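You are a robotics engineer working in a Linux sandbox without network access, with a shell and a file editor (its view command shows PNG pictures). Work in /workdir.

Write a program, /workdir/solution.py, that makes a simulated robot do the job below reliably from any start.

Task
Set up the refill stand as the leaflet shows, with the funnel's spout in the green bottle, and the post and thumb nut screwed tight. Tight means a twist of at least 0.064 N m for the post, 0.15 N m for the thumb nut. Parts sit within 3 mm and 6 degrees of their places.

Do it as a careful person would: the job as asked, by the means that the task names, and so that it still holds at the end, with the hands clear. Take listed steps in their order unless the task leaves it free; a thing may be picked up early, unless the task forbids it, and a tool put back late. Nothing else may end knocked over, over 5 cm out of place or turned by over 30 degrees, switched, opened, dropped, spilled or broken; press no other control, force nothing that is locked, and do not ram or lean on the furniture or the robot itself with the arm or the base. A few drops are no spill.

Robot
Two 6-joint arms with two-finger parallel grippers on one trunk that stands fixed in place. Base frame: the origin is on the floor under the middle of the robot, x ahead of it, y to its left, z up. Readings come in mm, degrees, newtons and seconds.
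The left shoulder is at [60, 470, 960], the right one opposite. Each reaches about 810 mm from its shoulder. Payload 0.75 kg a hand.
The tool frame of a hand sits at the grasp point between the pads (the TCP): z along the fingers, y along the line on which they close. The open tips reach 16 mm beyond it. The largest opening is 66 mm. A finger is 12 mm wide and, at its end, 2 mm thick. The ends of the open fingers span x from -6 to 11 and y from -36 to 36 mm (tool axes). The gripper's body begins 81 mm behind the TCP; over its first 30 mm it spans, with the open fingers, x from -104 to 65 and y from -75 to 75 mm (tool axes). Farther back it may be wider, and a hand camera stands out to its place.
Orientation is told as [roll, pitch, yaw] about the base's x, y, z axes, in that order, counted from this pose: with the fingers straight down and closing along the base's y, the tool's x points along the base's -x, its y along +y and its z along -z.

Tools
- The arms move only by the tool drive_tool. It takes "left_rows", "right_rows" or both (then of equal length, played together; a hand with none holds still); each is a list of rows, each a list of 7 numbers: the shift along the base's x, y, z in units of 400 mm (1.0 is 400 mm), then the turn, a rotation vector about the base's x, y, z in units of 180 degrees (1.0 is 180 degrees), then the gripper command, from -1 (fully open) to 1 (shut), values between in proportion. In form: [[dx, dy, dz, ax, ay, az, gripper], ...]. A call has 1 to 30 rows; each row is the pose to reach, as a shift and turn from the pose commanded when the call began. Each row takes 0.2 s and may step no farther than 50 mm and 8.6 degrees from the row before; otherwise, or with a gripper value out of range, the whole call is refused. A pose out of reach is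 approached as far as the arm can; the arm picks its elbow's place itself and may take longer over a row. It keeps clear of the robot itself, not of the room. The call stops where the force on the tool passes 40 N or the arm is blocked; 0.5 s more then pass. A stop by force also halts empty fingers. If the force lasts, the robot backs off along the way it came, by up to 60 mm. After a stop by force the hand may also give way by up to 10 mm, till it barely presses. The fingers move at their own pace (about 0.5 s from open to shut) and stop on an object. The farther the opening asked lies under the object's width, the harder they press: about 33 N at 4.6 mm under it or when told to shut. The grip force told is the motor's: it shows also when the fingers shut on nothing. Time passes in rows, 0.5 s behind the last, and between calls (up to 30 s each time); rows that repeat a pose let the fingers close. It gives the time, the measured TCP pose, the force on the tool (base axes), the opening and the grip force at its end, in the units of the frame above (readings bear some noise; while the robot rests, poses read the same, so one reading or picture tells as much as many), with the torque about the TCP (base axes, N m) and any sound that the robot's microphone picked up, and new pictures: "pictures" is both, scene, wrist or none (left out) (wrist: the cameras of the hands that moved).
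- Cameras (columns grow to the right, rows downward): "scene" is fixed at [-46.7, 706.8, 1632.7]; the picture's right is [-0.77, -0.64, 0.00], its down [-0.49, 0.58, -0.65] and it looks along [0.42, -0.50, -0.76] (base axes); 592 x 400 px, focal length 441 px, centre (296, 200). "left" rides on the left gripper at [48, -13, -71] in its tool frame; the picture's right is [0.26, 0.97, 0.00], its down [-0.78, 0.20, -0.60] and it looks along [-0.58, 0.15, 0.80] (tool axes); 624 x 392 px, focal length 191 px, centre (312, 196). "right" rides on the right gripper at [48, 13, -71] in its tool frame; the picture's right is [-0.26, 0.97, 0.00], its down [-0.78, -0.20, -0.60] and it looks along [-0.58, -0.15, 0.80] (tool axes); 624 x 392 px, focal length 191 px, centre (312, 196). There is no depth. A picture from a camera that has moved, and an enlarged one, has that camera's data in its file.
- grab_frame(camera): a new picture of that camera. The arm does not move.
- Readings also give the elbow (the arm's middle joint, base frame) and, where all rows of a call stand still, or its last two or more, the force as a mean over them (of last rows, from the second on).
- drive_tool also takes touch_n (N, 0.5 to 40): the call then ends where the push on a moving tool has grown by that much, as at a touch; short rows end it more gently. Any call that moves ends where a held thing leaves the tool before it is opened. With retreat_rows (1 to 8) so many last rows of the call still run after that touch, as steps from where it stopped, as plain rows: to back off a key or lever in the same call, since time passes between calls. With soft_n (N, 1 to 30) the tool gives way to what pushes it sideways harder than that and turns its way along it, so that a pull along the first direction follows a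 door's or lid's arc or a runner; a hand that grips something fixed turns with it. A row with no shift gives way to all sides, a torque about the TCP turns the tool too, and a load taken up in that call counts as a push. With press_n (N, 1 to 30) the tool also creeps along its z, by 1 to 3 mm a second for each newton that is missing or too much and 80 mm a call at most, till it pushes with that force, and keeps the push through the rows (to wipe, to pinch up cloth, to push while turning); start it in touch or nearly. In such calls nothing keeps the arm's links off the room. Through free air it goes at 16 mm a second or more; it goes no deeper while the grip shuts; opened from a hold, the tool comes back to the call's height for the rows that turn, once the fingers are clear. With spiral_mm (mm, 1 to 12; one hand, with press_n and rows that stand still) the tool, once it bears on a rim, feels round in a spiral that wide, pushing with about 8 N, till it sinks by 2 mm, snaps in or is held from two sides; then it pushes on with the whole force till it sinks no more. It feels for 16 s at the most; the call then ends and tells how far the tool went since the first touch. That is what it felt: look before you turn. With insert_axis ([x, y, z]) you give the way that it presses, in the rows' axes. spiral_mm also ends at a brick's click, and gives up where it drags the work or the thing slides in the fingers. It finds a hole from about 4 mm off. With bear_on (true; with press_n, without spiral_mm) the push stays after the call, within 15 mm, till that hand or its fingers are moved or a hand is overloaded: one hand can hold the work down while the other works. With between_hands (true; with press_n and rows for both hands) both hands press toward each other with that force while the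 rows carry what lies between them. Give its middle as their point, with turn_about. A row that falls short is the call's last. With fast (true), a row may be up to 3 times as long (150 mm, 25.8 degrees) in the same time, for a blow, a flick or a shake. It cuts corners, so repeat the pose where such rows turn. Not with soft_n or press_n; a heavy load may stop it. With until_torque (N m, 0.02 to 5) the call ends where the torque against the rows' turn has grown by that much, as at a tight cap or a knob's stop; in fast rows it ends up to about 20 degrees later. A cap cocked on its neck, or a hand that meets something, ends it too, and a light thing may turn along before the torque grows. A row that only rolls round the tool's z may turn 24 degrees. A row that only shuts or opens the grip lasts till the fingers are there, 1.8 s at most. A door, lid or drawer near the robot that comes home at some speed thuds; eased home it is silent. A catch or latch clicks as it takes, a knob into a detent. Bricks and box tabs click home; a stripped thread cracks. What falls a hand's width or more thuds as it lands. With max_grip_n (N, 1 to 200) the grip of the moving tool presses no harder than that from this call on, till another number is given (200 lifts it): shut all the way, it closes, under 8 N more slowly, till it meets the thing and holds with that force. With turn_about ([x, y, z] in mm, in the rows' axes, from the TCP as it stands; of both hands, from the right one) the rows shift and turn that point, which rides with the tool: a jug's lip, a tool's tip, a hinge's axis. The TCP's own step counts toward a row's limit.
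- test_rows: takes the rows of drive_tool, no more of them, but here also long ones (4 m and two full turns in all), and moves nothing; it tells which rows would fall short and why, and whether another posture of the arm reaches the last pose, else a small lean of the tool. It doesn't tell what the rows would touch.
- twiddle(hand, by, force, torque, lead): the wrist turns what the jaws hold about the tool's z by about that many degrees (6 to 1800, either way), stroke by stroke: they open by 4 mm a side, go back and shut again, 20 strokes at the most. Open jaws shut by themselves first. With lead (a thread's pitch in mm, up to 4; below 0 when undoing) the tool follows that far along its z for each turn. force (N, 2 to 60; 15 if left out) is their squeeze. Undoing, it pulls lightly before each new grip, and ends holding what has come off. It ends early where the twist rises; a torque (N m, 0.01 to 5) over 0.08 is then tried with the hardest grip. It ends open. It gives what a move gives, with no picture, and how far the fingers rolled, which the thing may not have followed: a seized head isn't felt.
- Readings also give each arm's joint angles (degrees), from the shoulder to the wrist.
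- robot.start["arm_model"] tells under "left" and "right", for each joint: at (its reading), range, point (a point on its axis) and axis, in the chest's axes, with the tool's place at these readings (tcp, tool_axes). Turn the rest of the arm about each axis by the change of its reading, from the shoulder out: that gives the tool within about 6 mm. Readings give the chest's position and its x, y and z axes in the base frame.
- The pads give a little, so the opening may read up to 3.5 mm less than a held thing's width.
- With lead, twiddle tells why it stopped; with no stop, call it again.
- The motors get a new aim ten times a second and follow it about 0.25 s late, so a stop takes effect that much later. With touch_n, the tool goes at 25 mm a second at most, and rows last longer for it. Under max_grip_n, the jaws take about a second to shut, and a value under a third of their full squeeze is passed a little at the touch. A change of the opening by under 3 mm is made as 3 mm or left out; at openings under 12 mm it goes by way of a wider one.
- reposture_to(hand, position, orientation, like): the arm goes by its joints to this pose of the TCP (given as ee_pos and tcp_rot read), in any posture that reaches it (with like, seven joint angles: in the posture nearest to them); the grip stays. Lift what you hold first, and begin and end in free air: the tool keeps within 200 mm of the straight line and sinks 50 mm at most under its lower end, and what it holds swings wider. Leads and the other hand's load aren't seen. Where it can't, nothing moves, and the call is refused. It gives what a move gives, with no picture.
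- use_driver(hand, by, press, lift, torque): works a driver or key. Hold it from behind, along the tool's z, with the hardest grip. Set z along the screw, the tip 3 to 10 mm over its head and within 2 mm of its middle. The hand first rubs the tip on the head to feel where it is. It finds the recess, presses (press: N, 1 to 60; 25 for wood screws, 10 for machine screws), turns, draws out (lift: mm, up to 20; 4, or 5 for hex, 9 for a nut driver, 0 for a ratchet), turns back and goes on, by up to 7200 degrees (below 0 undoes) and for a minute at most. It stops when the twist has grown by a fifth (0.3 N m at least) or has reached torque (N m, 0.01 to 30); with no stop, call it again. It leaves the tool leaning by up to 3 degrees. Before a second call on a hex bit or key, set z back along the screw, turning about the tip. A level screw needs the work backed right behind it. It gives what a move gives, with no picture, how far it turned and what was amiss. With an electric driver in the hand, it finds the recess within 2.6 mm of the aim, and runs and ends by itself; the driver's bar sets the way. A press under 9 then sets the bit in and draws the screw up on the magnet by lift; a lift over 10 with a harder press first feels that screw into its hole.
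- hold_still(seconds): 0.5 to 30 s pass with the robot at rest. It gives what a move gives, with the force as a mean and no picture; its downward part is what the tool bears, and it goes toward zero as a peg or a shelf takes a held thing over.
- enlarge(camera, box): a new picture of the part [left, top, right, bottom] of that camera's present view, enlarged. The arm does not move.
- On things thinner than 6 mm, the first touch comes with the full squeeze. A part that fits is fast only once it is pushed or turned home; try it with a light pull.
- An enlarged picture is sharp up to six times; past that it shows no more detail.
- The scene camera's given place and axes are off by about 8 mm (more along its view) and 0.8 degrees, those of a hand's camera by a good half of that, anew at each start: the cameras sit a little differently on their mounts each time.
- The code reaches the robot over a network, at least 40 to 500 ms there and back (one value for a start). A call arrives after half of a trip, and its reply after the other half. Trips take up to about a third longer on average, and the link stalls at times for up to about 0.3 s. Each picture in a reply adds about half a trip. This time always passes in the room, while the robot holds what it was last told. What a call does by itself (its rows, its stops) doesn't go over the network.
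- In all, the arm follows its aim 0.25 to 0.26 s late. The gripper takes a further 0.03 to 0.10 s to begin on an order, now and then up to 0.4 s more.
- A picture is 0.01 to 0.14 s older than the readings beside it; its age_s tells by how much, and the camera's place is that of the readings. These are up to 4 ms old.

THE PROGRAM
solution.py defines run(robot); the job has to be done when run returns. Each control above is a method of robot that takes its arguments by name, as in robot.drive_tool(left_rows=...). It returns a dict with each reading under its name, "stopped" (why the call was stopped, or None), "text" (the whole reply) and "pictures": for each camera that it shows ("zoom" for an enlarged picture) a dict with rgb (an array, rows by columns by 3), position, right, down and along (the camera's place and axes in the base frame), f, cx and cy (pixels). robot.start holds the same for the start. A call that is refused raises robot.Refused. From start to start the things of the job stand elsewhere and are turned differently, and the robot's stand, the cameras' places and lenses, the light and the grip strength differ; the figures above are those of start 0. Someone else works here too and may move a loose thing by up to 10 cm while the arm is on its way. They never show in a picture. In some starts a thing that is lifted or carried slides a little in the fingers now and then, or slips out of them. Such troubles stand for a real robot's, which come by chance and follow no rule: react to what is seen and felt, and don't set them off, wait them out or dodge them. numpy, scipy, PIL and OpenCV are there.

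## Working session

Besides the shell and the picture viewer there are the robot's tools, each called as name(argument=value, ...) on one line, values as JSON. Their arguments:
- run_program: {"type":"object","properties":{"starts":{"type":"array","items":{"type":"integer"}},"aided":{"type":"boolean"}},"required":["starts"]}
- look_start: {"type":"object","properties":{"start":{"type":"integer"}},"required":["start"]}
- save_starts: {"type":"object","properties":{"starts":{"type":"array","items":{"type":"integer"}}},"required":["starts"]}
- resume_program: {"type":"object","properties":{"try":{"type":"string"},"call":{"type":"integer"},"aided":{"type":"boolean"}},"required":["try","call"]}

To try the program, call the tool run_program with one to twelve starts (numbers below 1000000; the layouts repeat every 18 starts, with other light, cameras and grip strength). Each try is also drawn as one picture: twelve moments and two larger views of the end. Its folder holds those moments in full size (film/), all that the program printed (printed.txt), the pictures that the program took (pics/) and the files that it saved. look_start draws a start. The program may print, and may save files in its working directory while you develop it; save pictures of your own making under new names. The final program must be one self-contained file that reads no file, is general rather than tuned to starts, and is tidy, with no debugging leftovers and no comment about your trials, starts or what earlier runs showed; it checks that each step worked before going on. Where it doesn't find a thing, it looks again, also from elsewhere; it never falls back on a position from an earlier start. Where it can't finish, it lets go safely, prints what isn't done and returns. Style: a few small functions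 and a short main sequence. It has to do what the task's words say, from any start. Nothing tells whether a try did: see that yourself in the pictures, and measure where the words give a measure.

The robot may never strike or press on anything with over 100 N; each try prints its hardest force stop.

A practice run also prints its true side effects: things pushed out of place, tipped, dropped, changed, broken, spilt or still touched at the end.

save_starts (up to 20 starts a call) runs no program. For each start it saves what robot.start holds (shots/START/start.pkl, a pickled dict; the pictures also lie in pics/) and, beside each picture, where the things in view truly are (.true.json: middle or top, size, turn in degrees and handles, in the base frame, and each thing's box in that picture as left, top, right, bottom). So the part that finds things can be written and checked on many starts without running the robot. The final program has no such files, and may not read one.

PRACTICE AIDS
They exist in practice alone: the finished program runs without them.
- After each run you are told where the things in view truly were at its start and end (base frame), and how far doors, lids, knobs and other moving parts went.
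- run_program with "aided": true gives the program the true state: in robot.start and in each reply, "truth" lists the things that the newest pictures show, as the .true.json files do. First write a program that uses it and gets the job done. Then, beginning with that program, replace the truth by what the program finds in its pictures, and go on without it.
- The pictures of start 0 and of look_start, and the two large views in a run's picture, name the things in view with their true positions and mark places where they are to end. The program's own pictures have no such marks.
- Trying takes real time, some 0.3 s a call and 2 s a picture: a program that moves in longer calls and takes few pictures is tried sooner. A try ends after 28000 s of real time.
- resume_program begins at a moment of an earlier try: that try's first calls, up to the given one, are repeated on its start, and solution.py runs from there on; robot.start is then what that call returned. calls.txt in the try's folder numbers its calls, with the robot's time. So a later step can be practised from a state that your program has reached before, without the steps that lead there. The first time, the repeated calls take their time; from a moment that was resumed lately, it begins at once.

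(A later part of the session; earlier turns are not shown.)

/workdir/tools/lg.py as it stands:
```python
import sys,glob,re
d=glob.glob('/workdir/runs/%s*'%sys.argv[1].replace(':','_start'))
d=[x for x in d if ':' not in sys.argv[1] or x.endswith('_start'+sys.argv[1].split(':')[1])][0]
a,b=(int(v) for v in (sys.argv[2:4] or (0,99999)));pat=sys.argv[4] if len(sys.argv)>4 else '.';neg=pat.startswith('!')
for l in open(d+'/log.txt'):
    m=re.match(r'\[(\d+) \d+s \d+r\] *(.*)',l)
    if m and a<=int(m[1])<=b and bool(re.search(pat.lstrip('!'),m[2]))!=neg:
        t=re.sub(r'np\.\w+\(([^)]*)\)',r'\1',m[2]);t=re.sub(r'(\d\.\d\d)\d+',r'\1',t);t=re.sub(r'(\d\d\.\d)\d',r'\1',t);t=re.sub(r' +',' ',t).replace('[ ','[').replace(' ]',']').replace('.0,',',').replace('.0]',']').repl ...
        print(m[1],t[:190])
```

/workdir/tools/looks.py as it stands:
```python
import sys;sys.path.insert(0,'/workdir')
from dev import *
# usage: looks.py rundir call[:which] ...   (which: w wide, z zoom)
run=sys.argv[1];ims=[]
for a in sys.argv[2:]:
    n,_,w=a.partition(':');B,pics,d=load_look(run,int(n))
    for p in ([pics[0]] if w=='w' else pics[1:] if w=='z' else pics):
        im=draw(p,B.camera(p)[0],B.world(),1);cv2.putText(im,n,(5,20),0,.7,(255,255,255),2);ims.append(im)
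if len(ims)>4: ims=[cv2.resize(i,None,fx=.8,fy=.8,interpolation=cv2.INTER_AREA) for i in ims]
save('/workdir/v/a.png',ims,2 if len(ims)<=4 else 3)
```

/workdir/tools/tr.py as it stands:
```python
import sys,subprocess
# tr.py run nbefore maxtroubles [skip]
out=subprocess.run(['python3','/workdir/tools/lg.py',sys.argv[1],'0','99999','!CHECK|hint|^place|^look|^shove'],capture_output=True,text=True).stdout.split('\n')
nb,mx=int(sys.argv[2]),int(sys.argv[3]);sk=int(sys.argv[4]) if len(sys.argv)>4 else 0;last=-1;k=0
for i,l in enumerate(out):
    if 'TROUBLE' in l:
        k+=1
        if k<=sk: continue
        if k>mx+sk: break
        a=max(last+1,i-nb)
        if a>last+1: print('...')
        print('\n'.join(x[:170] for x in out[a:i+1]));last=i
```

run_program(starts=[90,91,92,93,94,95,96,97,98,99,100,101], aided=true)

```text
start 90: the program ran to its end; ended at 1374 s after 993 calls; force stops 0; side effects: none; picture: runs/037_start90/film.png
truly, at the start (base frame, mm): stand foot middle [476.0, -77.0, 765.0], turned -34.0 degrees; spacer sleeve middle [511.0, -396.0, 815.0], turned -101.0 degrees; ring arm middle [440.0, -267.0, 771.0], turned -13.0 degrees; bottle cup middle [358.0, 284.0, 767.0], turned 124.0 degrees; refill bottle middle [444.0, 252.0, 802.0], turned 10.0 degrees; funnel middle [495.0, 86.0, 798.0], turned 38.0 degrees; strainer middle [523.0, 261.0, 766.0], turned 59.0 degrees; funnel lid middle [364.0, 83.0, 770.0], turned -75.0 degrees; post middle [531.0, -298.0, 839.0], turned -101.0 degrees; thumb nut middle [350.0, -367.0, 763.0], turned 123.0 degrees; funnel board middle [446.0, 177.0, 781.0], turned -85.0 degrees; post board middle [458.0, -330.0, 775.0], turned -101.0 degrees
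truly, at the end (base frame, mm): stand foot middle [422.0, -85.0, 765.0], turned 47.0 degrees; spacer sleeve middle [388.0, -122.0, 825.0], turned -16.0 degrees; ring arm middle [418.0, -90.0, 899.0], turned 46.0 degrees; bottle cup middle [441.0, -65.0, 772.0], turned 114.0 degrees; refill bottle middle [442.0, -66.0, 810.0], turned 116.0 degrees; funnel middle [443.0, -66.0, 886.0], turned 8.0 degrees; strainer middle [443.0, -65.0, 928.0], turned 98.0 degrees; funnel lid middle [443.0, -65.0, 946.0], turned -89.0 degrees; post middle [388.0, -122.0, 849.0], turned -49.0 degrees; thumb nut middle [388.0, -122.0, 921.0], turned 71.0 degrees; post board middle [458.0, -330.0, 775.0], turned -101.0 degrees
truly, parts that move: hand lotion flip lid turns from 0 (shut) to 150 (open) degrees: -0 at the start, -0 to -0 on the way, -0 at the end
Trying again: the left arm was stopped.
The stand is set up.

start 91: the program ran to its end; ended at 1326 s after 954 calls; force stops 0; side effects: none; picture: runs/037_start91/film.png
truly, at the start (base frame, mm): stand foot middle [484.0, -81.0, 765.0], turned 158.0 degrees; spacer sleeve middle [516.0, -389.0, 815.0], turned -99.0 degrees; ring arm middle [444.0, -339.0, 771.0], turned -93.0 degrees; bottle cup middle [371.0, 215.0, 768.0], turned -91.0 degrees; refill bottle middle [480.0, 250.0, 802.0], turned 12.0 degrees; funnel middle [546.0, 91.0, 792.0], turned 68.0 degrees; strainer middle [540.0, 174.0, 766.0], turned 171.0 degrees; funnel lid middle [433.0, 155.0, 770.0], turned -91.0 degrees; post middle [532.0, -290.0, 839.0], turned -99.0 degrees; thumb nut middle [378.0, -223.0, 763.0], turned -72.0 degrees; funnel board middle [437.0, 155.0, 781.0], turned -91.0 degrees; post board middle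 [461.0, -324.0, 775.0], turned -99.0 degrees; crumpled wet wipe middle [694.0, -226.0, 762.0], its own corners [[628.0, -187.0, 778.0], [660.0, -263.0, 753.0], [730.0, -280.0, 770.0], [719.0, -183.0, 753.0]], 54% lying open; refill stand leaflet middle [729.0, 151.0, 883.0], turned -96.0 degrees
truly, at the end (base frame, mm): stand foot middle [407.0, -145.0, 765.0], turned 154.0 degrees; spacer sleeve middle [452.0, -168.0, 825.0], turned 11.0 degrees; ring arm middle [413.0, -148.0, 899.0], turned 153.0 degrees; bottle cup middle [382.0, -133.0, 772.0], turned 148.0 degrees; refill bottle middle [382.0, -134.0, 810.0], turned -86.0 degrees; funnel middle [382.0, -133.0, 886.0], turned 27.0 degrees; strainer middle [382.0, -134.0, 928.0], turned 178.0 degrees; funnel lid middle [382.0, -133.0, 946.0], turned -170.0 degrees; post middle [451.0, -168.0, 849.0], turned 122.0 degrees; thumb nut middle [451.0, -167.0, 921.0], turned -143.0 degrees; post board middle [460.0, -325.0, 775.0], turned -99.0 degrees
truly, parts that move: foot talc flip lid turns from 0 (shut) to 150 (open) degrees: -0 at the start, -0 to -0 on the way, -0 at the end
Trying again: the cup is not where it was.
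The stand is set up.

start 92: the program ran to its end; ended at 1031 s after 866 calls; force stops 0; side effects: none; picture: runs/037_start92/film.png
truly, at the start (base frame, mm): stand foot middle [392.0, -19.0, 765.0], turned -180.0 degrees; spacer sleeve middle [480.0, -275.0, 815.0], turned -87.0 degrees; ring arm middle [342.0, -280.0, 771.0], turned 99.0 degrees; bottle cup middle [325.0, 374.0, 768.0], turned -87.0 degrees; refill bottle middle [400.0, 364.0, 802.0], turned -177.0 degrees; funnel middle [472.0, 256.0, 798.0], turned 82.0 degrees; strainer middle [317.0, 188.0, 766.0], turned -34.0 degrees; funnel lid middle [483.0, 159.0, 769.0], turned -29.0 degrees; post middle [476.0, -175.0, 839.0], turned -87.0 degrees; thumb nut middle [316.0, -175.0, 763.0], turned -110.0 degrees; funnel board middle [377.0, 273.0, 781.0], turned -93.0 degrees; post board middle [413.0, -223.0, 775.0], turned -87.0 degrees; refill stand leaflet middle [671.0, 287.0, 883.0], turned -94.0 degrees
truly, at the end (base frame, mm): stand foot middle [344.0, -57.0, 765.0], turned 163.0 degrees; spacer sleeve middle [393.0, -72.0, 825.0], turned 76.0 degrees; ring arm middle [351.0, -59.0, 899.0], turned 163.0 degrees; bottle cup middle [318.0, -49.0, 772.0], turned 130.0 degrees; refill bottle middle [318.0, -49.0, 810.0], turned 158.0 degrees; funnel middle [318.0, -49.0, 886.0], turned -20.0 degrees; strainer middle [318.0, -50.0, 928.0], turned -121.0 degrees; funnel lid middle [318.0, -51.0, 946.0], turned -51.0 degrees; thumb nut middle [392.0, -71.0, 921.0], turned 35.0 degrees; funnel board middle [377.0, 273.0, 781.0], turned -93.0 degrees; post board middle [412.0, -225.0, 775.0], turned -88.0 degrees
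truly, parts that move: night lotion flip lid turns from 0 (shut) to 150 (open) degrees: -0 at the start, -0 to -0 on the way, -0 at the end; elbow rub flip lid turns from 0 (shut) to 150 (open) degrees: -0 at the start, -0 to -0 on the way, -0 at the end; hand lotion flip lid turns from 0 (shut) to 150 (open) degrees: -0 at the start, -0 to -0 on the way, -0 at the end
The stand is set up.

start 93: the program ran to its end; ended at 1187 s after 843 calls; force stops 0; side effects: none; picture: runs/037_start93/film.png
truly, at the start (base frame, mm): stand foot middle [296.0, -90.0, 765.0], turned 168.0 degrees; spacer sleeve middle [363.0, -364.0, 815.0], turned -84.0 degrees; ring arm middle [285.0, -246.0, 771.0], turned 82.0 degrees; bottle cup middle [247.0, 281.0, 767.0], turned -167.0 degrees; refill bottle middle [326.0, 208.0, 802.0], turned -74.0 degrees; funnel middle [362.0, 78.0, 798.0], turned -116.0 degrees; strainer middle [267.0, 83.0, 766.0], turned 137.0 degrees; funnel lid middle [241.0, 194.0, 770.0], turned 82.0 degrees; post middle [352.0, -265.0, 839.0], turned -84.0 degrees; thumb nut middle [272.0, -406.0, 763.0], turned 124.0 degrees; funnel board middle [280.0, 171.0, 781.0], turned -84.0 degrees; refill stand leaflet middle [583.0, 141.0, 883.0], turned -85.0 degrees; post board middle [292.0, -317.0, 775.0], turned -84.0 degrees; crumpled wet wipe middle [544.0, -226.0, 762.0], its own corners [[478.0, -187.0, 778.0], [510.0, -263.0, 753.0], [580.0, -280.0, 770.0], [569.0, -183.0, 753.0]], 54% lying open; fresh wet wipe middle [589.0, -341.0, 760.0], its own corners [[514.0, -323.0, 760.0], [514.0, -360.0, 760.0], [664.0, -360.0, 760.0], [664.0, -322.0, 760.0]], 65% lying open; pack of wet wipes middle [590.0, -342.0, 759.0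]
truly, at the end (base frame, mm): stand foot middle [298.0, -92.0, 765.0], turned 167.0 degrees; spacer sleeve middle [347.0, -103.0, 825.0], turned -50.0 degrees; ring arm middle [305.0, -94.0, 899.0], turned 168.0 degrees; bottle cup middle [271.0, -87.0, 772.0], turned -61.0 degrees; refill bottle middle [271.0, -86.0, 810.0], turned 53.0 degrees; funnel middle [271.0, -87.0, 886.0], turned 173.0 degrees; strainer middle [271.0, -87.0, 928.0], turned 126.0 degrees; funnel lid middle [271.0, -88.0, 946.0], turned 170.0 degrees; post middle [347.0, -103.0, 849.0], turned 162.0 degrees; thumb nut middle [347.0, -103.0, 921.0], turned 16.0 degrees; post board middle [292.0, -317.0, 775.0], turned -84.0 degrees; funnel board middle [280.0, 171.0, 781.0], turned -84.0 degrees; dish cloth middle [493.0, -642.0, 751.0], its own corners [[398.0, -543.0, 751.0], [393.0, -731.0, 751.0], [581.0, -738.0, 751.0], [587.0, -550.0, 751.0]], 100% lying open
truly, parts that move: foot talc flip lid turns from 0 (shut) to 150 (open) degrees: -0 at the start, -0 to -0 on the way, -0 at the end
The stand is set up.

start 94: the program ran to its end; ended at 1776 s after 1296 calls; force stops 0; side effects: none; picture: runs/037_start94/film.png
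truly, at the start (base frame, mm): stand foot middle [462.0, -84.0, 765.0], turned 41.0 degrees; spacer sleeve middle [500.0, -361.0, 815.0], turned -90.0 degrees; ring arm middle [395.0, -384.0, 771.0], turned 100.0 degrees; bottle cup middle [346.0, 281.0, 768.0], turned -90.0 degrees; refill bottle middle [430.0, 270.0, 802.0], turned -113.0 degrees; funnel middle [524.0, 119.0, 771.0], turned -67.0 degrees; strainer middle [337.0, 131.0, 766.0], turned -90.0 degrees; funnel lid middle [400.0, 189.0, 770.0], turned -90.0 degrees; post middle [500.0, -261.0, 839.0], turned -90.0 degrees; thumb nut middle [348.0, -248.0, 763.0], turned 85.0 degrees; funnel board middle [404.0, 189.0, 781.0], turned -90.0 degrees; post board middle [435.0, -307.0, 775.0], turned -90.0 degrees; refill stand leaflet middle [753.0, 172.0, 883.0], turned -90.0 degrees; crumpled wet wipe middle [694.0, -226.0, 762.0], its own corners [[628.0, -187.0, 778.0], [660.0, -263.0, 753.0], [730.0, -280.0, 770.0], [719.0, -183.0, 753.0]], 54% lying open
truly, at the end (base frame, mm): stand foot middle [443.0, -67.0, 765.0], turned 45.0 degrees; spacer sleeve middle [407.0, -101.0, 825.0], turned 163.0 degrees; ring arm middle [439.0, -72.0, 899.0], turned 42.0 degrees; bottle cup middle [463.0, -47.0, 772.0], turned 148.0 degrees; refill bottle middle [463.0, -47.0, 810.0], turned 153.0 degrees; funnel middle [464.0, -49.0, 886.0], turned -49.0 degrees; strainer middle [464.0, -48.0, 928.0], turned -36.0 degrees; funnel lid middle [464.0, -48.0, 946.0], turned -45.0 degrees; post middle [407.0, -102.0, 849.0], turned 113.0 degrees; thumb nut middle [407.0, -102.0, 921.0], turned -106.0 degrees; post board middle [434.0, -307.0, 775.0], turned -90.0 degrees
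truly, parts that move: hand lotion flip lid turns from 0 (shut) to 150 (open) degrees: -0 at the start, -0 to -0 on the way, -0 at the end
Trying again: the funnel does not go in.
Trying again: the funnel does not go in.
Trying again: the funnel does not go in.
The stand is set up.

start 95: the program ran to its end; ended at 1235 s after 854 calls; force stops 0; side effects: none; picture: runs/037_start95/film.png
truly, at the start (base frame, mm): stand foot middle [398.0, -156.0, 765.0], turned 98.0 degrees; spacer sleeve middle [428.0, -443.0, 815.0], turned -94.0 degrees; ring arm middle [272.0, -489.0, 770.0], turned -84.0 degrees; bottle cup middle [296.0, 172.0, 768.0], turned -107.0 degrees; refill bottle middle [398.0, 243.0, 769.0], turned -2.0 degrees; funnel middle [474.0, 13.0, 770.0], turned -108.0 degrees; strainer middle [281.0, -31.0, 766.0], turned -94.0 degrees; funnel lid middle [351.0, 76.0, 770.0], turned -91.0 degrees; post middle [434.0, -343.0, 839.0], turned -94.0 degrees; thumb nut middle [349.0, -383.0, 763.0], turned 112.0 degrees; funnel board middle [354.0, 76.0, 781.0], turned -91.0 degrees; post board middle [366.0, -384.0, 775.0], turned -94.0 degrees; refill stand leaflet middle [627.0, 69.0, 883.0], turned -87.0 degrees; crumpled wet wipe middle [594.0, -326.0, 762.0], its own corners [[528.0, -287.0, 778.0], [560.0, -363.0, 753.0], [630.0, -380.0, 770.0], [619.0, -283.0, 753.0]], 54% lying open; fresh wet wipe middle [640.0, -441.0, 760.0], its own corners [[564.0, -422.0, 760.0], [565.0, -460.0, 760.0], [715.0, -460.0, 760.0], [714.0, -422.0, 760.0]], 65% lying open; pack of wet wipes middle [640.0, -442.0, 759.0]
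truly, at the end (base frame, mm): stand foot middle [369.0, -158.0, 765.0], turned 83.0 degrees; spacer sleeve middle [362.0, -208.0, 825.0], turned 81.0 degrees; ring arm middle [368.0, -165.0, 899.0], turned 82.0 degrees; bottle cup middle [372.0, -131.0, 772.0], turned 129.0 degrees; refill bottle middle [372.0, -131.0, 810.0], turned -87.0 degrees; funnel middle [373.0, -130.0, 886.0], turned -150.0 degrees; strainer middle [373.0, -130.0, 928.0], turned -147.0 degrees; funnel lid middle [374.0, -129.0, 946.0], turned -127.0 degrees; thumb nut middle [362.0, -208.0, 921.0], turned -28.0 degrees; post board middle [366.0, -384.0, 775.0], turned -94.0 degrees
truly, parts that move: night lotion flip lid turns from 0 (shut) to 150 (open) degrees: -0 at the start, -0 to -0 on the way, -0 at the end; elbow rub flip lid turns from 0 (shut) to 150 (open) degrees: -0 at the start, -0 to -0 on the way, -0 at the end; hand lotion flip lid turns from 0 (shut) to 150 (open) degrees: -0 at the start, -0 to -0 on the way, -0 at the end
The stand is set up.

start 96: the program ran to its end; ended at 1525 s after 1100 calls; force stops 0; side effects: none; picture: runs/037_start96/film.png
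truly, at the start (base frame, mm): stand foot middle [364.0, -51.0, 765.0], turned 91.0 degrees; spacer sleeve middle [421.0, -344.0, 815.0], turned -81.0 degrees; ring arm middle [302.0, -418.0, 769.0], turned -40.0 degrees; bottle cup middle [280.0, 263.0, 768.0], turned 48.0 degrees; refill bottle middle [501.0, 253.0, 769.0], turned 84.0 degrees; funnel middle [409.0, 163.0, 798.0], turned 128.0 degrees; strainer middle [243.0, 137.0, 766.0], turned 92.0 degrees; funnel lid middle [319.0, 177.0, 770.0], turned -93.0 degrees; post middle [406.0, -245.0, 839.0], turned -81.0 degrees; thumb nut middle [255.0, -247.0, 763.0], turned 34.0 degrees; funnel board middle [323.0, 177.0, 781.0], turned -93.0 degrees; post board middle [348.0, -299.0, 775.0], turned -81.0 degrees; refill stand leaflet middle [629.0, 109.0, 883.0], turned -98.0 degrees
truly, at the end (base frame, mm): stand foot middle [365.0, -50.0, 765.0], turned 91.0 degrees; spacer sleeve middle [366.0, -100.0, 825.0], turned -145.0 degrees; ring arm middle [365.0, -57.0, 899.0], turned 90.0 degrees; bottle cup middle [364.0, -22.0, 772.0], turned 177.0 degrees; refill bottle middle [364.0, -21.0, 810.0], turned -26.0 degrees; funnel middle [365.0, -23.0, 886.0], turned 63.0 degrees; strainer middle [365.0, -22.0, 928.0], turned 145.0 degrees; funnel lid middle [365.0, -22.0, 946.0], turned -143.0 degrees; post middle [365.0, -100.0, 849.0], turned 126.0 degrees; thumb nut middle [365.0, -100.0, 921.0], turned 70.0 degrees; post board middle [348.0, -299.0, 775.0], turned -82.0 degrees; funnel board middle [323.0, 177.0, 781.0], turned -93.0 degrees
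Trying again: the ring arm does not go in.
Trying again: the ring arm does not go in.
The stand is set up.

start 97: the program ran to its end; ended at 1262 s after 992 calls; force stops 0; side effects: none; picture: runs/037_start97/film.png
truly, at the start (base frame, mm): stand foot middle [491.0, -38.0, 765.0], turned 31.0 degrees; spacer sleeve middle [558.0, -328.0, 815.0], turned -89.0 degrees; ring arm middle [456.0, -349.0, 771.0], turned -172.0 degrees; bottle cup middle [433.0, 317.0, 768.0], turned 169.0 degrees; refill bottle middle [512.0, 332.0, 802.0], turned 34.0 degrees; funnel middle [561.0, 135.0, 798.0], turned -158.0 degrees; strainer middle [403.0, 114.0, 765.0], turned 91.0 degrees; funnel lid middle [481.0, 231.0, 770.0], turned -86.0 degrees; post middle [556.0, -228.0, 839.0], turned -89.0 degrees; thumb nut middle [392.0, -178.0, 762.0], turned 5.0 degrees; post board middle [492.0, -274.0, 775.0], turned -89.0 degrees; funnel board middle [485.0, 231.0, 781.0], turned -86.0 degrees
truly, at the end (base frame, mm): stand foot middle [454.0, -61.0, 765.0], turned 51.0 degrees; spacer sleeve middle [422.0, -100.0, 825.0], turned -39.0 degrees; ring arm middle [450.0, -67.0, 899.0], turned 50.0 degrees; bottle cup middle [472.0, -40.0, 772.0], turned 16.0 degrees; refill bottle middle [472.0, -40.0, 810.0], turned 33.0 degrees; funnel middle [472.0, -41.0, 886.0], turned 97.0 degrees; strainer middle [472.0, -41.0, 928.0], turned 142.0 degrees; funnel lid middle [472.0, -41.0, 946.0], turned 139.0 degrees; post middle [422.0, -100.0, 849.0], turned -164.0 degrees; thumb nut middle [422.0, -100.0, 921.0], turned -149.0 degrees; post board middle [491.0, -274.0, 775.0], turned -89.0 degrees
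truly, parts that move: elbow rub flip lid turns from 0 (shut) to 150 (open) degrees: -0 at the start, -0 to -0 on the way, -0 at the end; hand lotion flip lid turns from 0 (shut) to 150 (open) degrees: -0 at the start, -0 to -0 on the way, -0 at the end; night lotion flip lid turns from 0 (shut) to 150 (open) degrees: -0 at the start, -0 to -0 on the way, -0 at the end
The stand is set up.

start 98: the program ran to its end; ended at 1207 s after 833 calls; force stops 0; side effects: none; picture: runs/037_start98/film.png
truly, at the start (base frame, mm): stand foot middle [362.0, -123.0, 765.0], turned 131.0 degrees; spacer sleeve middle [414.0, -421.0, 815.0], turned -79.0 degrees; ring arm middle [337.0, -426.0, 771.0], turned 88.0 degrees; bottle cup middle [258.0, 226.0, 768.0], turned -14.0 degrees; refill bottle middle [477.0, 240.0, 769.0], turned 99.0 degrees; funnel middle [486.0, 133.0, 768.0], turned 24.0 degrees; strainer middle [322.0, 61.0, 766.0], turned -80.0 degrees; funnel lid middle [324.0, 148.0, 770.0], turned -80.0 degrees; post middle [396.0, -323.0, 839.0], turned -79.0 degrees; thumb nut middle [413.0, -373.0, 763.0], turned -153.0 degrees; funnel board middle [328.0, 149.0, 781.0], turned -80.0 degrees; post board middle [340.0, -379.0, 775.0], turned -79.0 degrees; crumpled wet wipe middle [594.0, -276.0, 762.0], its own corners [[528.0, -237.0, 778.0], [560.0, -313.0, 753.0], [630.0, -330.0, 770.0], [619.0, -233.0, 753.0]], 54% lying open; fresh wet wipe middle [639.0, -391.0, 760.0], its own corners [[564.0, -373.0, 760.0], [564.0, -410.0, 760.0], [714.0, -410.0, 760.0], [714.0, -372.0, 760.0]], 65% lying open; pack of wet wipes middle [640.0, -392.0, 759.0]; refill stand leaflet middle [638.0, 105.0, 883.0], turned -92.0 degrees
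truly, at the end (base frame, mm): stand foot middle [361.0, -129.0, 765.0], turned 128.0 degrees; spacer sleeve middle [392.0, -169.0, 825.0], turned 151.0 degrees; ring arm middle [365.0, -135.0, 899.0], turned 128.0 degrees; bottle cup middle [345.0, -107.0, 772.0], turned 11.0 degrees; refill bottle middle [345.0, -107.0, 810.0], turned -113.0 degrees; funnel middle [344.0, -109.0, 886.0], turned -98.0 degrees; strainer middle [345.0, -109.0, 928.0], turned 149.0 degrees; funnel lid middle [345.0, -109.0, 946.0], turned -170.0 degrees; post middle [392.0, -169.0, 849.0], turned -141.0 degrees; thumb nut middle [392.0, -169.0, 921.0], turned 125.0 degrees; post board middle [340.0, -379.0, 775.0], turned -79.0 degrees
truly, parts that move: hand lotion flip lid turns from 0 (shut) to 150 (open) degrees: -0 at the start, -0 to -0 on the way, -0 at the end; foot talc flip lid turns from 0 (shut) to 150 (open) degrees: -0 at the start, -0 to -0 on the way, -0 at the end
The stand is set up.

start 99: the program ran to its end; ended at 1165 s after 946 calls; force stops 0; side effects: none; picture: runs/037_start99/film.png
truly, at the start (base frame, mm): stand foot middle [442.0, 4.0, 765.0], turned 23.0 degrees; spacer sleeve middle [484.0, -263.0, 815.0], turned -80.0 degrees; ring arm middle [402.0, -301.0, 771.0], turned 129.0 degrees; bottle cup middle [319.0, 319.0, 768.0], turned 95.0 degrees; refill bottle middle [497.0, 308.0, 802.0], turned -87.0 degrees; funnel middle [442.0, 223.0, 798.0], turned -155.0 degrees; strainer middle [337.0, 132.0, 766.0], turned -90.0 degrees; funnel lid middle [315.0, 223.0, 770.0], turned -89.0 degrees; post middle [467.0, -165.0, 839.0], turned -80.0 degrees; thumb nut middle [308.0, -268.0, 762.0], turned 180.0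 degrees; funnel board middle [385.0, 223.0, 781.0], turned -96.0 degrees; post board middle [411.0, -220.0, 775.0], turned -80.0 degrees; refill stand leaflet middle [677.0, 248.0, 883.0], turned -95.0 degrees
truly, at the end (base frame, mm): stand foot middle [395.0, -2.0, 765.0], turned 44.0 degrees; spacer sleeve middle [360.0, -37.0, 825.0], turned 108.0 degrees; ring arm middle [390.0, -7.0, 899.0], turned 44.0 degrees; bottle cup middle [416.0, 16.0, 772.0], turned -120.0 degrees; refill bottle middle [416.0, 16.0, 810.0], turned -24.0 degrees; funnel middle [415.0, 16.0, 886.0], turned 136.0 degrees; strainer middle [415.0, 16.0, 928.0], turned -2.0 degrees; funnel lid middle [416.0, 16.0, 946.0], turned 165.0 degrees; post middle [359.0, -37.0, 849.0], turned -70.0 degrees; thumb nut middle [359.0, -37.0, 921.0], turned -42.0 degrees; funnel board middle [385.0, 223.0, 781.0], turned -96.0 degrees; post board middle [410.0, -220.0, 775.0], turned -80.0 degrees
truly, parts that move: hand lotion flip lid turns from 0 (shut) to 150 (open) degrees: -0 at the start, -0 to -0 on the way, -0 at the end
The stand is set up.

start 100: the program ran to its end; ended at 1251 s after 956 calls; force stops 0; side effects: none; picture: runs/037_start100/film.png
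truly, at the start (base frame, mm): stand foot middle [343.0, -21.0, 765.0], turned 15.0 degrees; spacer sleeve middle [421.0, -332.0, 815.0], turned -87.0 degrees; ring arm middle [345.0, -280.0, 771.0], turned -87.0 degrees; bottle cup middle [249.0, 330.0, 768.0], turned -94.0 degrees; refill bottle middle [352.0, 340.0, 802.0], turned -177.0 degrees; funnel middle [415.0, 158.0, 792.0], turned -30.0 degrees; strainer middle [294.0, 184.0, 766.0], turned -35.0 degrees; funnel lid middle [309.0, 268.0, 770.0], turned -94.0 degrees; post middle [416.0, -232.0, 839.0], turned -87.0 degrees; thumb nut middle [275.0, -214.0, 763.0], turned -10.0 degrees; funnel board middle [313.0, 267.0, 781.0], turned -94.0 degrees; post board middle [353.0, -280.0, 775.0], turned -87.0 degrees; refill stand leaflet middle [597.0, 216.0, 883.0], turned -93.0 degrees; crumpled wet wipe middle [594.0, -176.0, 762.0], its own corners [[528.0, -137.0, 778.0], [560.0, -213.0, 753.0], [630.0, -230.0, 770.0], [619.0, -133.0, 753.0]], 54% lying open
truly, at the end (base frame, mm): stand foot middle [316.0, -9.0, 765.0], turned 49.0 degrees; spacer sleeve middle [283.0, -48.0, 825.0], turned 79.0 degrees; ring arm middle [312.0, -15.0, 899.0], turned 49.0 degrees; bottle cup middle [334.0, 11.0, 772.0], turned -150.0 degrees; refill bottle middle [333.0, 10.0, 810.0], turned -16.0 degrees; funnel middle [335.0, 11.0, 886.0], turned 33.0 degrees; strainer middle [335.0, 11.0, 928.0], turned 107.0 degrees; funnel lid middle [335.0, 10.0, 946.0], turned 1.0 degrees; post middle [283.0, -47.0, 849.0], turned 18.0 degrees; thumb nut middle [283.0, -47.0, 921.0], turned 94.0 degrees; funnel board middle [312.0, 267.0, 781.0], turned -94.0 degrees; post board middle [352.0, -281.0, 775.0], turned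 -88.0 degrees
truly, parts that move: elbow rub flip lid turns from 0 (shut) to 150 (open) degrees: -0 at the start, -0 to -0 on the way, -0 at the end; night lotion flip lid turns from 0 (shut) to 150 (open) degrees: -0 at the start, -0 to -0 on the way, -0 at the end
The stand is set up.

start 101: the program ran to its end; ended at 1162 s after 927 calls; force stops 0; side effects: none; picture: runs/037_start101/film.png
truly, at the start (base frame, mm): stand foot middle [392.0, -102.0, 765.0], turned 153.0 degrees; spacer sleeve middle [409.0, -439.0, 815.0], turned -89.0 degrees; ring arm middle [287.0, -303.0, 771.0], turned -150.0 degrees; bottle cup middle [286.0, 213.0, 768.0], turned -117.0 degrees; refill bottle middle [412.0, 193.0, 802.0], turned 23.0 degrees; funnel middle [465.0, 121.0, 772.0], turned -82.0 degrees; strainer middle [246.0, 56.0, 766.0], turned -73.0 degrees; funnel lid middle [343.0, 100.0, 770.0], turned 10.0 degrees; post middle [408.0, -339.0, 839.0], turned -89.0 degrees; thumb nut middle [456.0, -386.0, 761.0], turned -113.0 degrees; funnel board middle [320.0, 126.0, 781.0], turned -85.0 degrees; post board middle [343.0, -385.0, 775.0], turned -89.0 degrees; crumpled wet wipe middle [594.0, -276.0, 762.0], its own corners [[528.0, -237.0, 778.0], [560.0, -313.0, 753.0], [630.0, -330.0, 770.0], [619.0, -233.0, 753.0]], 54% lying open; fresh wet wipe middle [639.0, -391.0, 760.0], its own corners [[564.0, -373.0, 760.0], [564.0, -410.0, 760.0], [714.0, -410.0, 760.0], [714.0, -372.0, 760.0]], 65% lying open; refill stand leaflet middle [610.0, 52.0, 883.0], turned -89.0 degrees; pack of wet wipes middle [640.0, -392.0, 759.0]
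truly, at the end (base frame, mm): stand foot middle [392.0, -109.0, 765.0], turned 149.0 degrees; spacer sleeve middle [435.0, -134.0, 825.0], turned 24.0 degrees; ring arm middle [397.0, -113.0, 899.0], turned 150.0 degrees; bottle cup middle [368.0, -95.0, 772.0], turned -25.0 degrees; refill bottle middle [369.0, -95.0, 810.0], turned -139.0 degrees; funnel middle [368.0, -96.0, 886.0], turned 178.0 degrees; strainer middle [367.0, -96.0, 928.0], turned 129.0 degrees; funnel lid middle [367.0, -95.0, 946.0], turned -76.0 degrees; post middle [435.0, -135.0, 849.0], turned 31.0 degrees; thumb nut middle [435.0, -135.0, 921.0], turned 106.0 degrees; post board middle [343.0, -385.0, 775.0], turned -89.0 degrees
truly, parts that move: hand lotion flip lid turns from 0 (shut) to 150 (open) degrees: -0 at the start, -0 to -0 on the way, -0 at the end; foot talc flip lid turns from 0 (shut) to 150 (open) degrees: -0 at the start, -0 to -0 on the way, -0 at the end
Trying again: the cup is not where it was.
The stand is set up.
```

```bash
cd /workdir && export OMP_NUM_THREADS=1 && grep -h -E "TEXT|SOUND|STOPPED|REFUSED" runs/037_*/log.txt | cut -d']' -f2- | cut -c1-130 | sed 's/[0-9.]\+/N/g' | sort | uniq -c | sort -rn | head; for d in runs/037_*; do echo $d $(grep -h twist $d/log.txt | python3 -c "
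import sys,re,numpy as np
for l in sys.stdin:
    v=[float(x) for x in re.findall(r'-?\d+\.\d*',l.split('twist')[1])];print('%.2f/%d'%(np.mean(v[-2:]) if len(v)<12 else np.mean(v[4:]),len(v)),end=' ')"); done; python3 tools/tr.py 037:94 22 1 | cut -c1-140
```

```text
      1  STOPPED drive_tool stopped in row N (left hand): the held thing left the tool; the commanded pose is now the measured one
runs/037_start100 0.10/12 0.10/12 0.28/8
runs/037_start101 0.08/12 0.09/12 0.20/12
runs/037_start90 0.06/12 0.09/12 0.25/9
runs/037_start91 0.08/12 0.09/12 0.34/5
runs/037_start92 0.13/12 0.12/12 0.28/6
runs/037_start93 0.11/12 0.12/12 0.26/5
runs/037_start94 0.12/12 0.14/12 0.04/12 0.41/5
runs/037_start95 0.11/12 0.10/12 0.26/5
runs/037_start96 0.09/12 0.09/12 0.25/9
runs/037_start97 0.08/12 0.09/12 0.20/12
runs/037_start98 0.10/12 0.10/12 0.31/5
runs/037_start99 0.07/12 0.08/12 0.28/5
...
841 again funnel 0.40
841 seen [0.63 -0.74 48.8] 0.82
845 again funnel 0.40
851 lined up 1.00 [-0.05 0.17 52.8] 0.41
852 down [0.58 -1.43 55.7] [-2.8, 1, 0.2] 1
853 down [-0.3 -0.77 54.8] [1.2, -0.7, 1.3] 2
854 down [-0.59 0.62 53.4] [0.7, 0.1, 0.1] 3
855 down [-0.18 -1.14 52] [-1.4, 1.5, 1.6] 4
858 again funnel 0.40
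858 seen [0.03 -0.35 50.3] 1.17
862 again funnel 0.41
862 again foot 0.64
866 lined up 1.00 [-0.51 0.16 52.3] 0.21
867 down [0.97 -0.52 51.9] [-1.7, 1.3, 1.5] 1
868 down [-0.68 -0.67 51.9] [1.1, -0.3, 1] 2
869 down [-0.63 -0.03 50] [1.2, -0.1, 1.2] 0
870 down [-0.39 -1.26 51.9] [-2.6, 2.4, 2.2] 1
871 down [1.78 -0.85 49.7] [1.3, -0.9, 1.1] 2
872 down [1.67 -0.68 49.3] [0, -0.6, 4.4] 3
873 down [1.57 -0.56 49.1] [1.3, -0.3, 5] 4
876 again funnel 0.41
876 seen [1.13 -0.12 48.4] 0.91
876 TROUBLE the funnel does not go in None
```

```bash
cd /workdir && export OMP_NUM_THREADS=1 && python3 tools/lg.py 037:94 0 2000 'STEP|plan|aside|in hand|lined|seen|TROUBLE|sits|ring miss|funnel err|ring arm err' | awk '/STEP screw thumb/{p=1} p' | cut -c1-130 | head -90
```

```text
524 STEP screw thumb nut
556 ring miss 0.33
571 ring miss 0.08
584 ring miss 0.07
597 ring miss 0.24
633 ring miss 0.31
648 ring miss 0.47
663 ring miss 0.47
677 ring miss 0.50
692 ring miss 0.66
708 ring miss 0.66
725 ring miss -0.28
749 ring miss -0.25
754 STEP mount funnel
754 sits funnel [128.8 104.5 -84.4] 76.1 -69.5
754 plan funnel (20.9, 'left') 90.0 58 None
774 in hand [77.9 -3. 4.6] [-1. 0.05 0.06] 56.6
784 lined up 1.00 [0.26 0.07 51.9] 0.32
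792 seen [0.63 -0.25 48.5] 1.12
797 lined up 1.00 [-0.33 0.35 52.2] 0.66
806 seen [0.31 0.9 48.6] 0.61
814 lined up 1.00 [0.06 0.2 53.5] 0.46
824 seen [3.26 -0. 48.3] 1.22
833 lined up 1.00 [-0.2 -0.03 51.9] 0.44
841 seen [0.63 -0.74 48.8] 0.82
851 lined up 1.00 [-0.05 0.17 52.8] 0.41
858 seen [0.03 -0.35 50.3] 1.17
866 lined up 1.00 [-0.51 0.16 52.3] 0.21
876 seen [1.13 -0.12 48.4] 0.91
876 TROUBLE the funnel does not go in None
880 funnel err [-0.24 6.38 -0.28] tilt 0.8/16 yaw -55.4/-80.0 [463, -52, 967] @ 880
880 STEP mount funnel
890 lined up 1.00 [-0.33 0.42 52.4] 0.82
898 seen [0.31 -0.22 48.4] 1.20
903 lined up 1.00 [-0.07 0.01 52.6] 0.27
914 seen [-0.16 0.28 48.6] 0.87
924 lined up 1.00 [-0.26 0.11 51.9] 1.04
933 seen [0.47 -0.02 48.5] 0.91
945 lined up 1.00 [0.68 -0.86 52.5] 0.71
953 seen [0.44 -0.26 48.4] 0.70
965 lined up 1.00 [0.78 0.43 50.4] 0.51
972 seen [0.82 -1.24 48.6] 0.64
979 lined up 1.00 [-0.26 0.09 53.6] 0.41
987 seen [0.53 0.05 48.3] 0.96
987 TROUBLE the funnel does not go in None
1002 lined up 1.00 [-0.07 -0.42 49.4] 0.63
1010 seen [0.56 1.55 45] 2.39
1017 lined up 1.00 [-0.46 -0.2 50.9] 0.59
1026 seen [-0.76 2.76 44.6] 1.61
1033 lined up 1.00 [0.48 -0.3 50.5] 0.40
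1042 seen [-0.98 1.33 44.1] 1.09
1052 lined up 1.00 [-0.08 -0.14 49.4] 0.54
1061 seen [5. 2.01 45] 3.33
1070 lined up 1.00 [-0.26 0.03 49.3] 0.79
1079 seen [-2.38 3.25 42.6] 0.43
1089 lined up 1.00 [-0.09 -0.21 49.8] 1.05
1099 seen [18.4 2.78 46.6] 25.3
1099 funnel err [-0.28 1.59 -1.14] tilt 25.3/26 yaw -55.2/-86.0 [467, 133, 850] @ 1099
1099 TROUBLE the funnel does not go in None
1114 lined up 1.00 [0.06 -0.13 49.7] 0.32
1125 seen [1.4 -0.12 -4.49] 0.42
1140 funnel err [-2.7 3.06 -0.07] tilt 0.3/0 yaw 66.3/37.0 [467, 131, 802] @ 1140
1140 STEP mount funnel
1140 sits funnel [126.4 127.5 -84.8] 0.65 22.0
1140 plan funnel (18.2, 'left') 45.0 58 None
1160 in hand [56.1 0.04 62.9] [-0.71 0. -0.71] 57.3
1176 lined up 1.00 [0.08 1.11 50] 0.47
1186 seen [0.5 0.29 -0.88] 1.73
1192 sits funnel [-0.1 -0.28 -1.26] 0.91 -64.9
1192 funnel err [-1.63 4.73 0.55] tilt 0.0/0 yaw -20.9/-47.0 [465, -49, 886] @ 1192
1193 STEP mount strainer
1193 sits strainer [-181.9 119.3 -162] 0.32 17.1
1193 plan strainer (18.2, 'left') 30.0 58 None
1214 in hand [11.4 0.09 25.7] [-0.5 0. -0.86] 56.9
1222 lined up 1.00 [0.29 -0.25 11.7] 0.65
1231 seen [0.11 0.05 1.05] 0.42
1237 sits strainer [0.3 -0.47 0.46] 0.88 73.5
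1238 STEP mount lid
1238 sits lid [146.3 202.3 -175] 0.18 -43.6
1238 plan lid (14.9, 'left') 45.0 18 None
1254 in hand [17.4 0.06 23.4] [-0.7 0. -0.71] 16.8
1270 lined up 1.00 [-1.22 0.24 8.89] 1.39
1276 seen [-0.29 -1.27 -0.15] 0.31
1282 sits lid [0.75 0.89 0.11] 0.26 7.29
1283 STEP inspect stand
1294 funnel err [-0.53 2.45 -0.06] tilt 0.8/0 yaw -23.8/-49.0 [464, -49, 886] @ 1294
1294 ring arm err [-1.36 1.41 1.06] tilt 1.0/0 yaw 44.1/42.0 [439, -72, 899] @ 1294
```

```bash
cd /workdir && export OMP_NUM_THREADS=1; for s in 90 99 91 101; do python3 tools/lg.py 037:$s 0 2000 'twist|stroke' | cut -c1-150 | head -9; echo; done; python3 tools/looks.py 037:94 774 841
```

```text
227 stroke True 149.3 [-0.13 -0.65 -0.] [0.02, 0.06, -0.02] [0.04 -1.16 -0.61 -0.04 0.05 0.14]
239 stroke True 149.5 [-0.43 -0.66 -0.] [-0.05, 0.05, 0.03] [0.04 -0.7 -1.17 -0.04 0.22 0.1]
251 stroke True 149.7 [-0.45 -0.56 -0.] [-0.01, -0.04, 0.03] [0.04 -1.23 -0.81 -0.04 0.03 0.2]
263 stroke False 59.2 [-0.49 -0.66 -0.] [0.01, -0.01, -0.02] [-0.02 -1.23 -0.46 -0.04 0.03 0.1]
296 twist [0. 0.11 0.03 0.1 0.09 0.07 0.05 0.09 0.05 0.03 0.06 0.04]
308 stroke False -141.9 [-0.88 -0.95 -0.] [0.21, -0.08, 0.01] [0.04 -1.08 -0.24 -0.04 0.03 -0.01]
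340 twist [0. 0.1 0.07 0.08 0.11 0.1 0.09 0.09 0.13 0.04 0.04 0.1]
690 stroke True 149.3 [0.06 -0.2 0.] [-0.13, 0.02, 0.05] [-0.38 -1.53 0. 0.27 -0.51 -0.18]
705 stroke True 149.4 [0.13 -0.12 0.] [-0.07, -0.14, 0] [-0.27 -1.53 -0.7 0.27 -0.11 -0.19]

233 stroke True 149.7 [-0.18 -0.8 0.] [0.05, 0.03, -0.03] [-0.23 -1.18 -0.8 0.13 0.24 -0.11]
245 stroke True 149.6 [-0.19 -0.76 0.] [-0.02, 0.07, 0] [-0.04 -1.31 -0.35 0.13 -0.06 -0.11]
257 stroke True 149.6 [-0.2 -0.73 0.] [0.11, 0.03, 0.01] [-0.03 -1.31 -1.1 0.13 -0.02 -0.01]
270 stroke False 32.6 [-0.29 -0.73 0.] [0.14, -0.05, 0.02] [-0.03 -1.35 -1.23 0.13 -0.09 0.08]
303 twist [0. 0.08 0.13 0.06 0.06 0.08 0.1 0.05 0.05 0.1 0.04 0.09]
316 stroke False -145.2 [-0.34 -0.6 0.] [0.01, -0.06, -0.02] [-0.02 -1.09 -0.45 0.13 -0.03 0.06]
349 twist [0. 0.08 0.09 0.1 0.02 0.08 0.13 0.06 0.07 0.13 0.08 0.06]
655 stroke True 149.4 [-0.07 -0.2 0.] [-0.12, 0.09, 0.02] [0.02 -0.86 -0.27 -0.07 0.08 0.04]
670 stroke True 149.4 [-0.45 -0.1 0.] [0.03, -0.02, 0.03] [-0.02 -1.53 -0.83 -0.07 0.01 -0.06]

206 stroke True 149.3 [-0.36 -0.09 0.] [-0.11, 0.16, 0.02] [-0.03 -1.33 -0.45 0.15 0.16 -0.08]
215 stroke True 149.5 [-0.47 -3.57 0.] [-0.05, 0.09, 0.02] [-0.03 -1.33 -0.66 0.15 0.16 -0.07]
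227 stroke True 149.7 [-0.27 -7.67 0.] [-0.1, 0.09, 0.05] [0.16 -1.33 -0.74 0.15 0.16 0.03]
240 stroke False 99.9 [-0.62 -11.9 0.] [-0.11, -0.1, -0.04] [-0.05 -1.13 -0.48 0.15 -0.13 0.01]
271 twist [0. 0.16 0.1 0.1 0.12 0.06 0.05 0.09 0.04 0.04 0.11 0.11]
283 stroke False -142.7 [-0.85 -11.7 0.] [0.15, -0.1, -0.02] [-0.05 -1.05 -0.75 0.15 0.21 -0.09]
316 twist [0. 0.13 0.08 0.13 0.15 0.09 0.05 0.11 0.1 0.07 0.09 0.07]
656 stroke True 149.7 [-0.46 0.5 0.] [0.01, 0.24, 0.03] [0.02 -0.89 -0.52 -0.07 0.04 0.09]
671 stroke True 149.4 [-0.51 0.5 0.] [-0.09, 0.17, 0.03] [0.04 -1.24 -0.74 -0.07 0.44 -0.01]

131 stroke True 149.5 [-0.23 0.06 -0.] [0.08, -0.11, -0.01] [-0.07 -1.2 -0.53 0.22 -0.1 -0.05]
143 stroke True 149.7 [-0.32 -2.23 -0.] [0, -0.07, 0.03] [-0.07 -1.2 -0.53 0.17 -0.1 0.05]
155 stroke True 149.7 [-0.36 -2.31 -0.] [0.07, -0.15, 0.03] [0. -1.67 -0.15 0.16 -0.03 -0.02]
168 stroke False 44.8 [-0.81 -5.18 -0.] [-0.02, -0.11, 0.03] [-0.17 -1.3 -0.99 0.16 0.01 -0.05]
201 twist [0. 0.13 0.12 0.06 0.04 0.13 0.09 0.05 0.09 0.1 0.05 0.07]
214 stroke False -147.4 [-0.92 -5.46 -0.] [0.14, -0.13, -0.04] [-0.04 -1.59 -0.33 0.16 0.01 -0.13]
246 twist [0. 0.11 0.12 0.08 0.06 0.1 0.1 0.04 0.11 0.12 0.04 0.14]
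610 stroke True 149.4 [0.25 -0.11 -0.] [-0.18, 0.14, 0.03] [0.07 -0.91 -0.46 -0.04 0.3 -0.04]
623 stroke True 149.3 [0.35 -0.36 -0.] [0.02, -0.14, 0.03] [-0.05 -0.91 -0.97 -0.02 0.25 -0.04]
```

View /workdir/v/a.png

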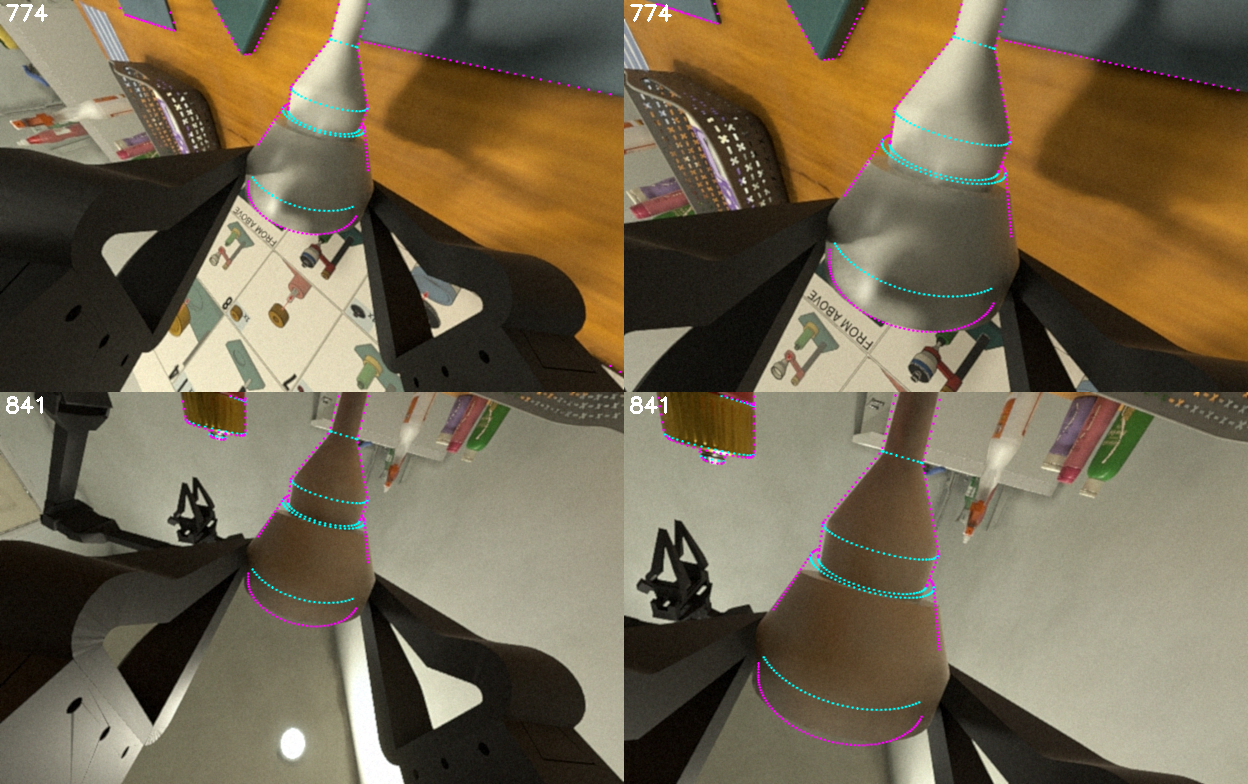

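```bash
cd /workdir && export OMP_NUM_THREADS=1 && cat > t65.py <<'EOF'
import re,glob,numpy as np,collections,sys
T=collections.defaultdict(list)
for d in sorted(sum([glob.glob('runs/%s_*'%r) for r in sys.argv[1:]],[])):
    cur=None
    for l in open(d+'/log.txt'):
        t=l.split('] ',1)[-1]
        num=lambda s:[float(x) for x in re.findall(r'-?\d+\.?\d*',s)]
        if t.startswith('plan') and not (cur and cur[3]==0 and cur[0] in t and 0): 
            if not(cur and cur[1] is None and cur[0] in t): name=t[5:t.index(' (')];cur=[name,None,d[5:].replace('_start',':'),0]
        if t.startswith('in hand') and cur:
            v=num(t);cur=[cur[0],int(round(np.degrees(np.arctan2(-v[3],-v[5]))/15)*15),cur[2],0]
        if t.startswith('lined up') and cur:
            if cur[3]==0: T[cur[0],cur[1]].append(cur)
            cur[3]+=1
for k in sorted(T): print(k,len(T[k]),' '.join(str(c[3]) if c[3]<3 else '%d(%s)'%(c[3],c[2]) for c in T[k]))
EOF
python3 t65.py 030 031 037; python3 tools/tr.py 037:96 30 1 | cut -c1-140
```

```text
('bottle', 0) 8 1 1 1 1 2 1 1 1
('bottle', 15) 18 1 1 1 1 1 1 3(031:57) 1 1 1 1 1 1 1 1 1 1 1
('bottle', 30) 8 1 1 1 1 1 1 1 1
('bottle', 45) 1 1
('bottle', 60) 4 1 1 1 1
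('cup', -45) 1 1
('cup', -30) 11 1 1 1 1 1 1 1 2 1 1 1
('cup', -15) 1 1
('cup', 0) 8 1 1 1 1 1 1 1 1
('cup', 15) 11 1 1 2 1 1 1 1 1 1 2 1
('cup', 30) 4 1 1 2 1
('funnel', -75) 1 1
('funnel', 0) 1 1
('funnel', 15) 12 1 1 1 1 1 1 1 1 1 1 1 1
('funnel', 30) 3 1 1 1
('funnel', 45) 8 1 1 1 1 1 1 1 1
('funnel', 75) 1 2
('funnel', 90) 8 1 1 1 1 1 1 19(037:94) 1
('funnel', 105) 1 1
('lid', -15) 1 1
('lid', 0) 1 1
('lid', 15) 17 1 1 1 1 1 1 1 1 1 1 1 1 1 1 1 1 1
('lid', 30) 4 1 1 1 1
('lid', 45) 11 1 1 1 1 1 1 1 1 1 1 1
('post', 0) 33 2 1 1 1 2 1 2 1 2 2 1 1 1 2 1 3(031:75) 1 1 1 1 1 1 6(037:100) 2 1 3(037:91) 2 1 1 1 2 1 5(037:99)
('post', 15) 2 2 1
('post', 60) 2 1 1
('ring arm', -60) 1 2
('ring arm', 0) 34 1 1 1 1 1 1 1 2 1 1 1 1 1 1 1 1 2 1 1 1 2 1 1 1 1 1 1 1 1 12(037:96) 2 1 1 1
('ring arm', 15) 2 1 1
('sleeve', 0) 23 1 1 1 1 1 1 1 1 1 1 1 1 1 1 1 1 1 1 1 1 1 1 1
('sleeve', 15) 13 1 1 1 1 1 1 1 1 1 1 1 1 1
('strainer', 0) 7 1 1 1 1 1 1 1
('strainer', 15) 17 1 1 1 1 1 1 1 1 1 1 1 1 1 1 1 1 1
('strainer', 30) 6 1 1 1 1 1 1
('strainer', 45) 4 1 1 1 1
('thumb nut', -60) 1 1
('thumb nut', -30) 1 1
('thumb nut', 0) 19 1 1 1 1 1 1 1 1 1 1 1 1 1 1 1 1 2 1 1
('thumb nut', 15) 11 1 1 1 1 1 2 2 1 1 1 1
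('thumb nut', 30) 3 1 1 1
...
512 down [0.25 0.86 26.9] [-4.5, -5.4, 11.7] 3
513 down [0.17 0.91 26.8] [-5.3, -5.1, 13.2] 4
516 seen [0.01 1.39 26.4] 0.43
520 lined up 0.00 [0.96 0.1 37.4] 0.00
521 down [0.7 -0.34 34.1] [-1.1, 0.2, 1.8] 0
522 down [1.27 0.29 30.4] [0.1, -0.8, 1] 0
523 down [1.22 0.39 28] [-1.4, -3.3, 1.9] 0
524 down [1.28 0.25 27.8] [-1.8, -1, 11.5] 1
525 down [1.07 0.36 27.5] [-1.9, -1.6, 13] 2
526 down [0.26 1.07 26.7] [-2.4, -1.1, 13] 3
527 down [0.27 1.15 26.5] [-3.8, -2.4, 12.6] 4
530 seen [0.08 1.39 26.3] 0.75
534 lined up 0.00 [1.12 -0.01 38.9] 0.38
535 down [0.41 0.16 34.2] [1.1, 1.4, 0.8] 0
536 down [0.77 0.64 30.5] [0.4, 0.9, 1.3] 0
537 down [0.96 -0.23 28.2] [0.1, -0.2, 2.4] 0
538 down [0.96 -0.23 28] [-0.1, -0.4, 7.8] 1
539 down [0.38 0.76 27.1] [-2.1, -2.1, 9.7] 2
540 down [0.38 0.85 27] [-1.6, -2.8, 10.6] 3
541 down [0.45 0.91 26.8] [-3.3, -2.9, 15] 4
544 seen [0.02 1.41 26.4] 0.74
548 lined up 0.00 [1.54 0.3 38.9] 0.43
549 down [1.08 0.79 34.2] [-0.4, 0.9, 1.1] 0
550 down [1.48 0.22 31.8] [1.3, -0.5, 1.4] 0
551 down [1.21 -0.17 29] [0.7, -0.4, 1.5] 0
552 down [1.27 -0.31 28.5] [-0.6, -0.6, 7.2] 1
553 down [0.32 0.6 27.2] [-1.9, -0.6, 10.9] 2
554 down [0.37 0.68 27.1] [-2.6, -1.1, 12.9] 3
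555 down [0.37 0.77 27.] [-4.6, -3.4, 12.8] 4
558 seen [0.09 1.1 26.8] 1.14
558 TROUBLE the ring arm does not go in None
```

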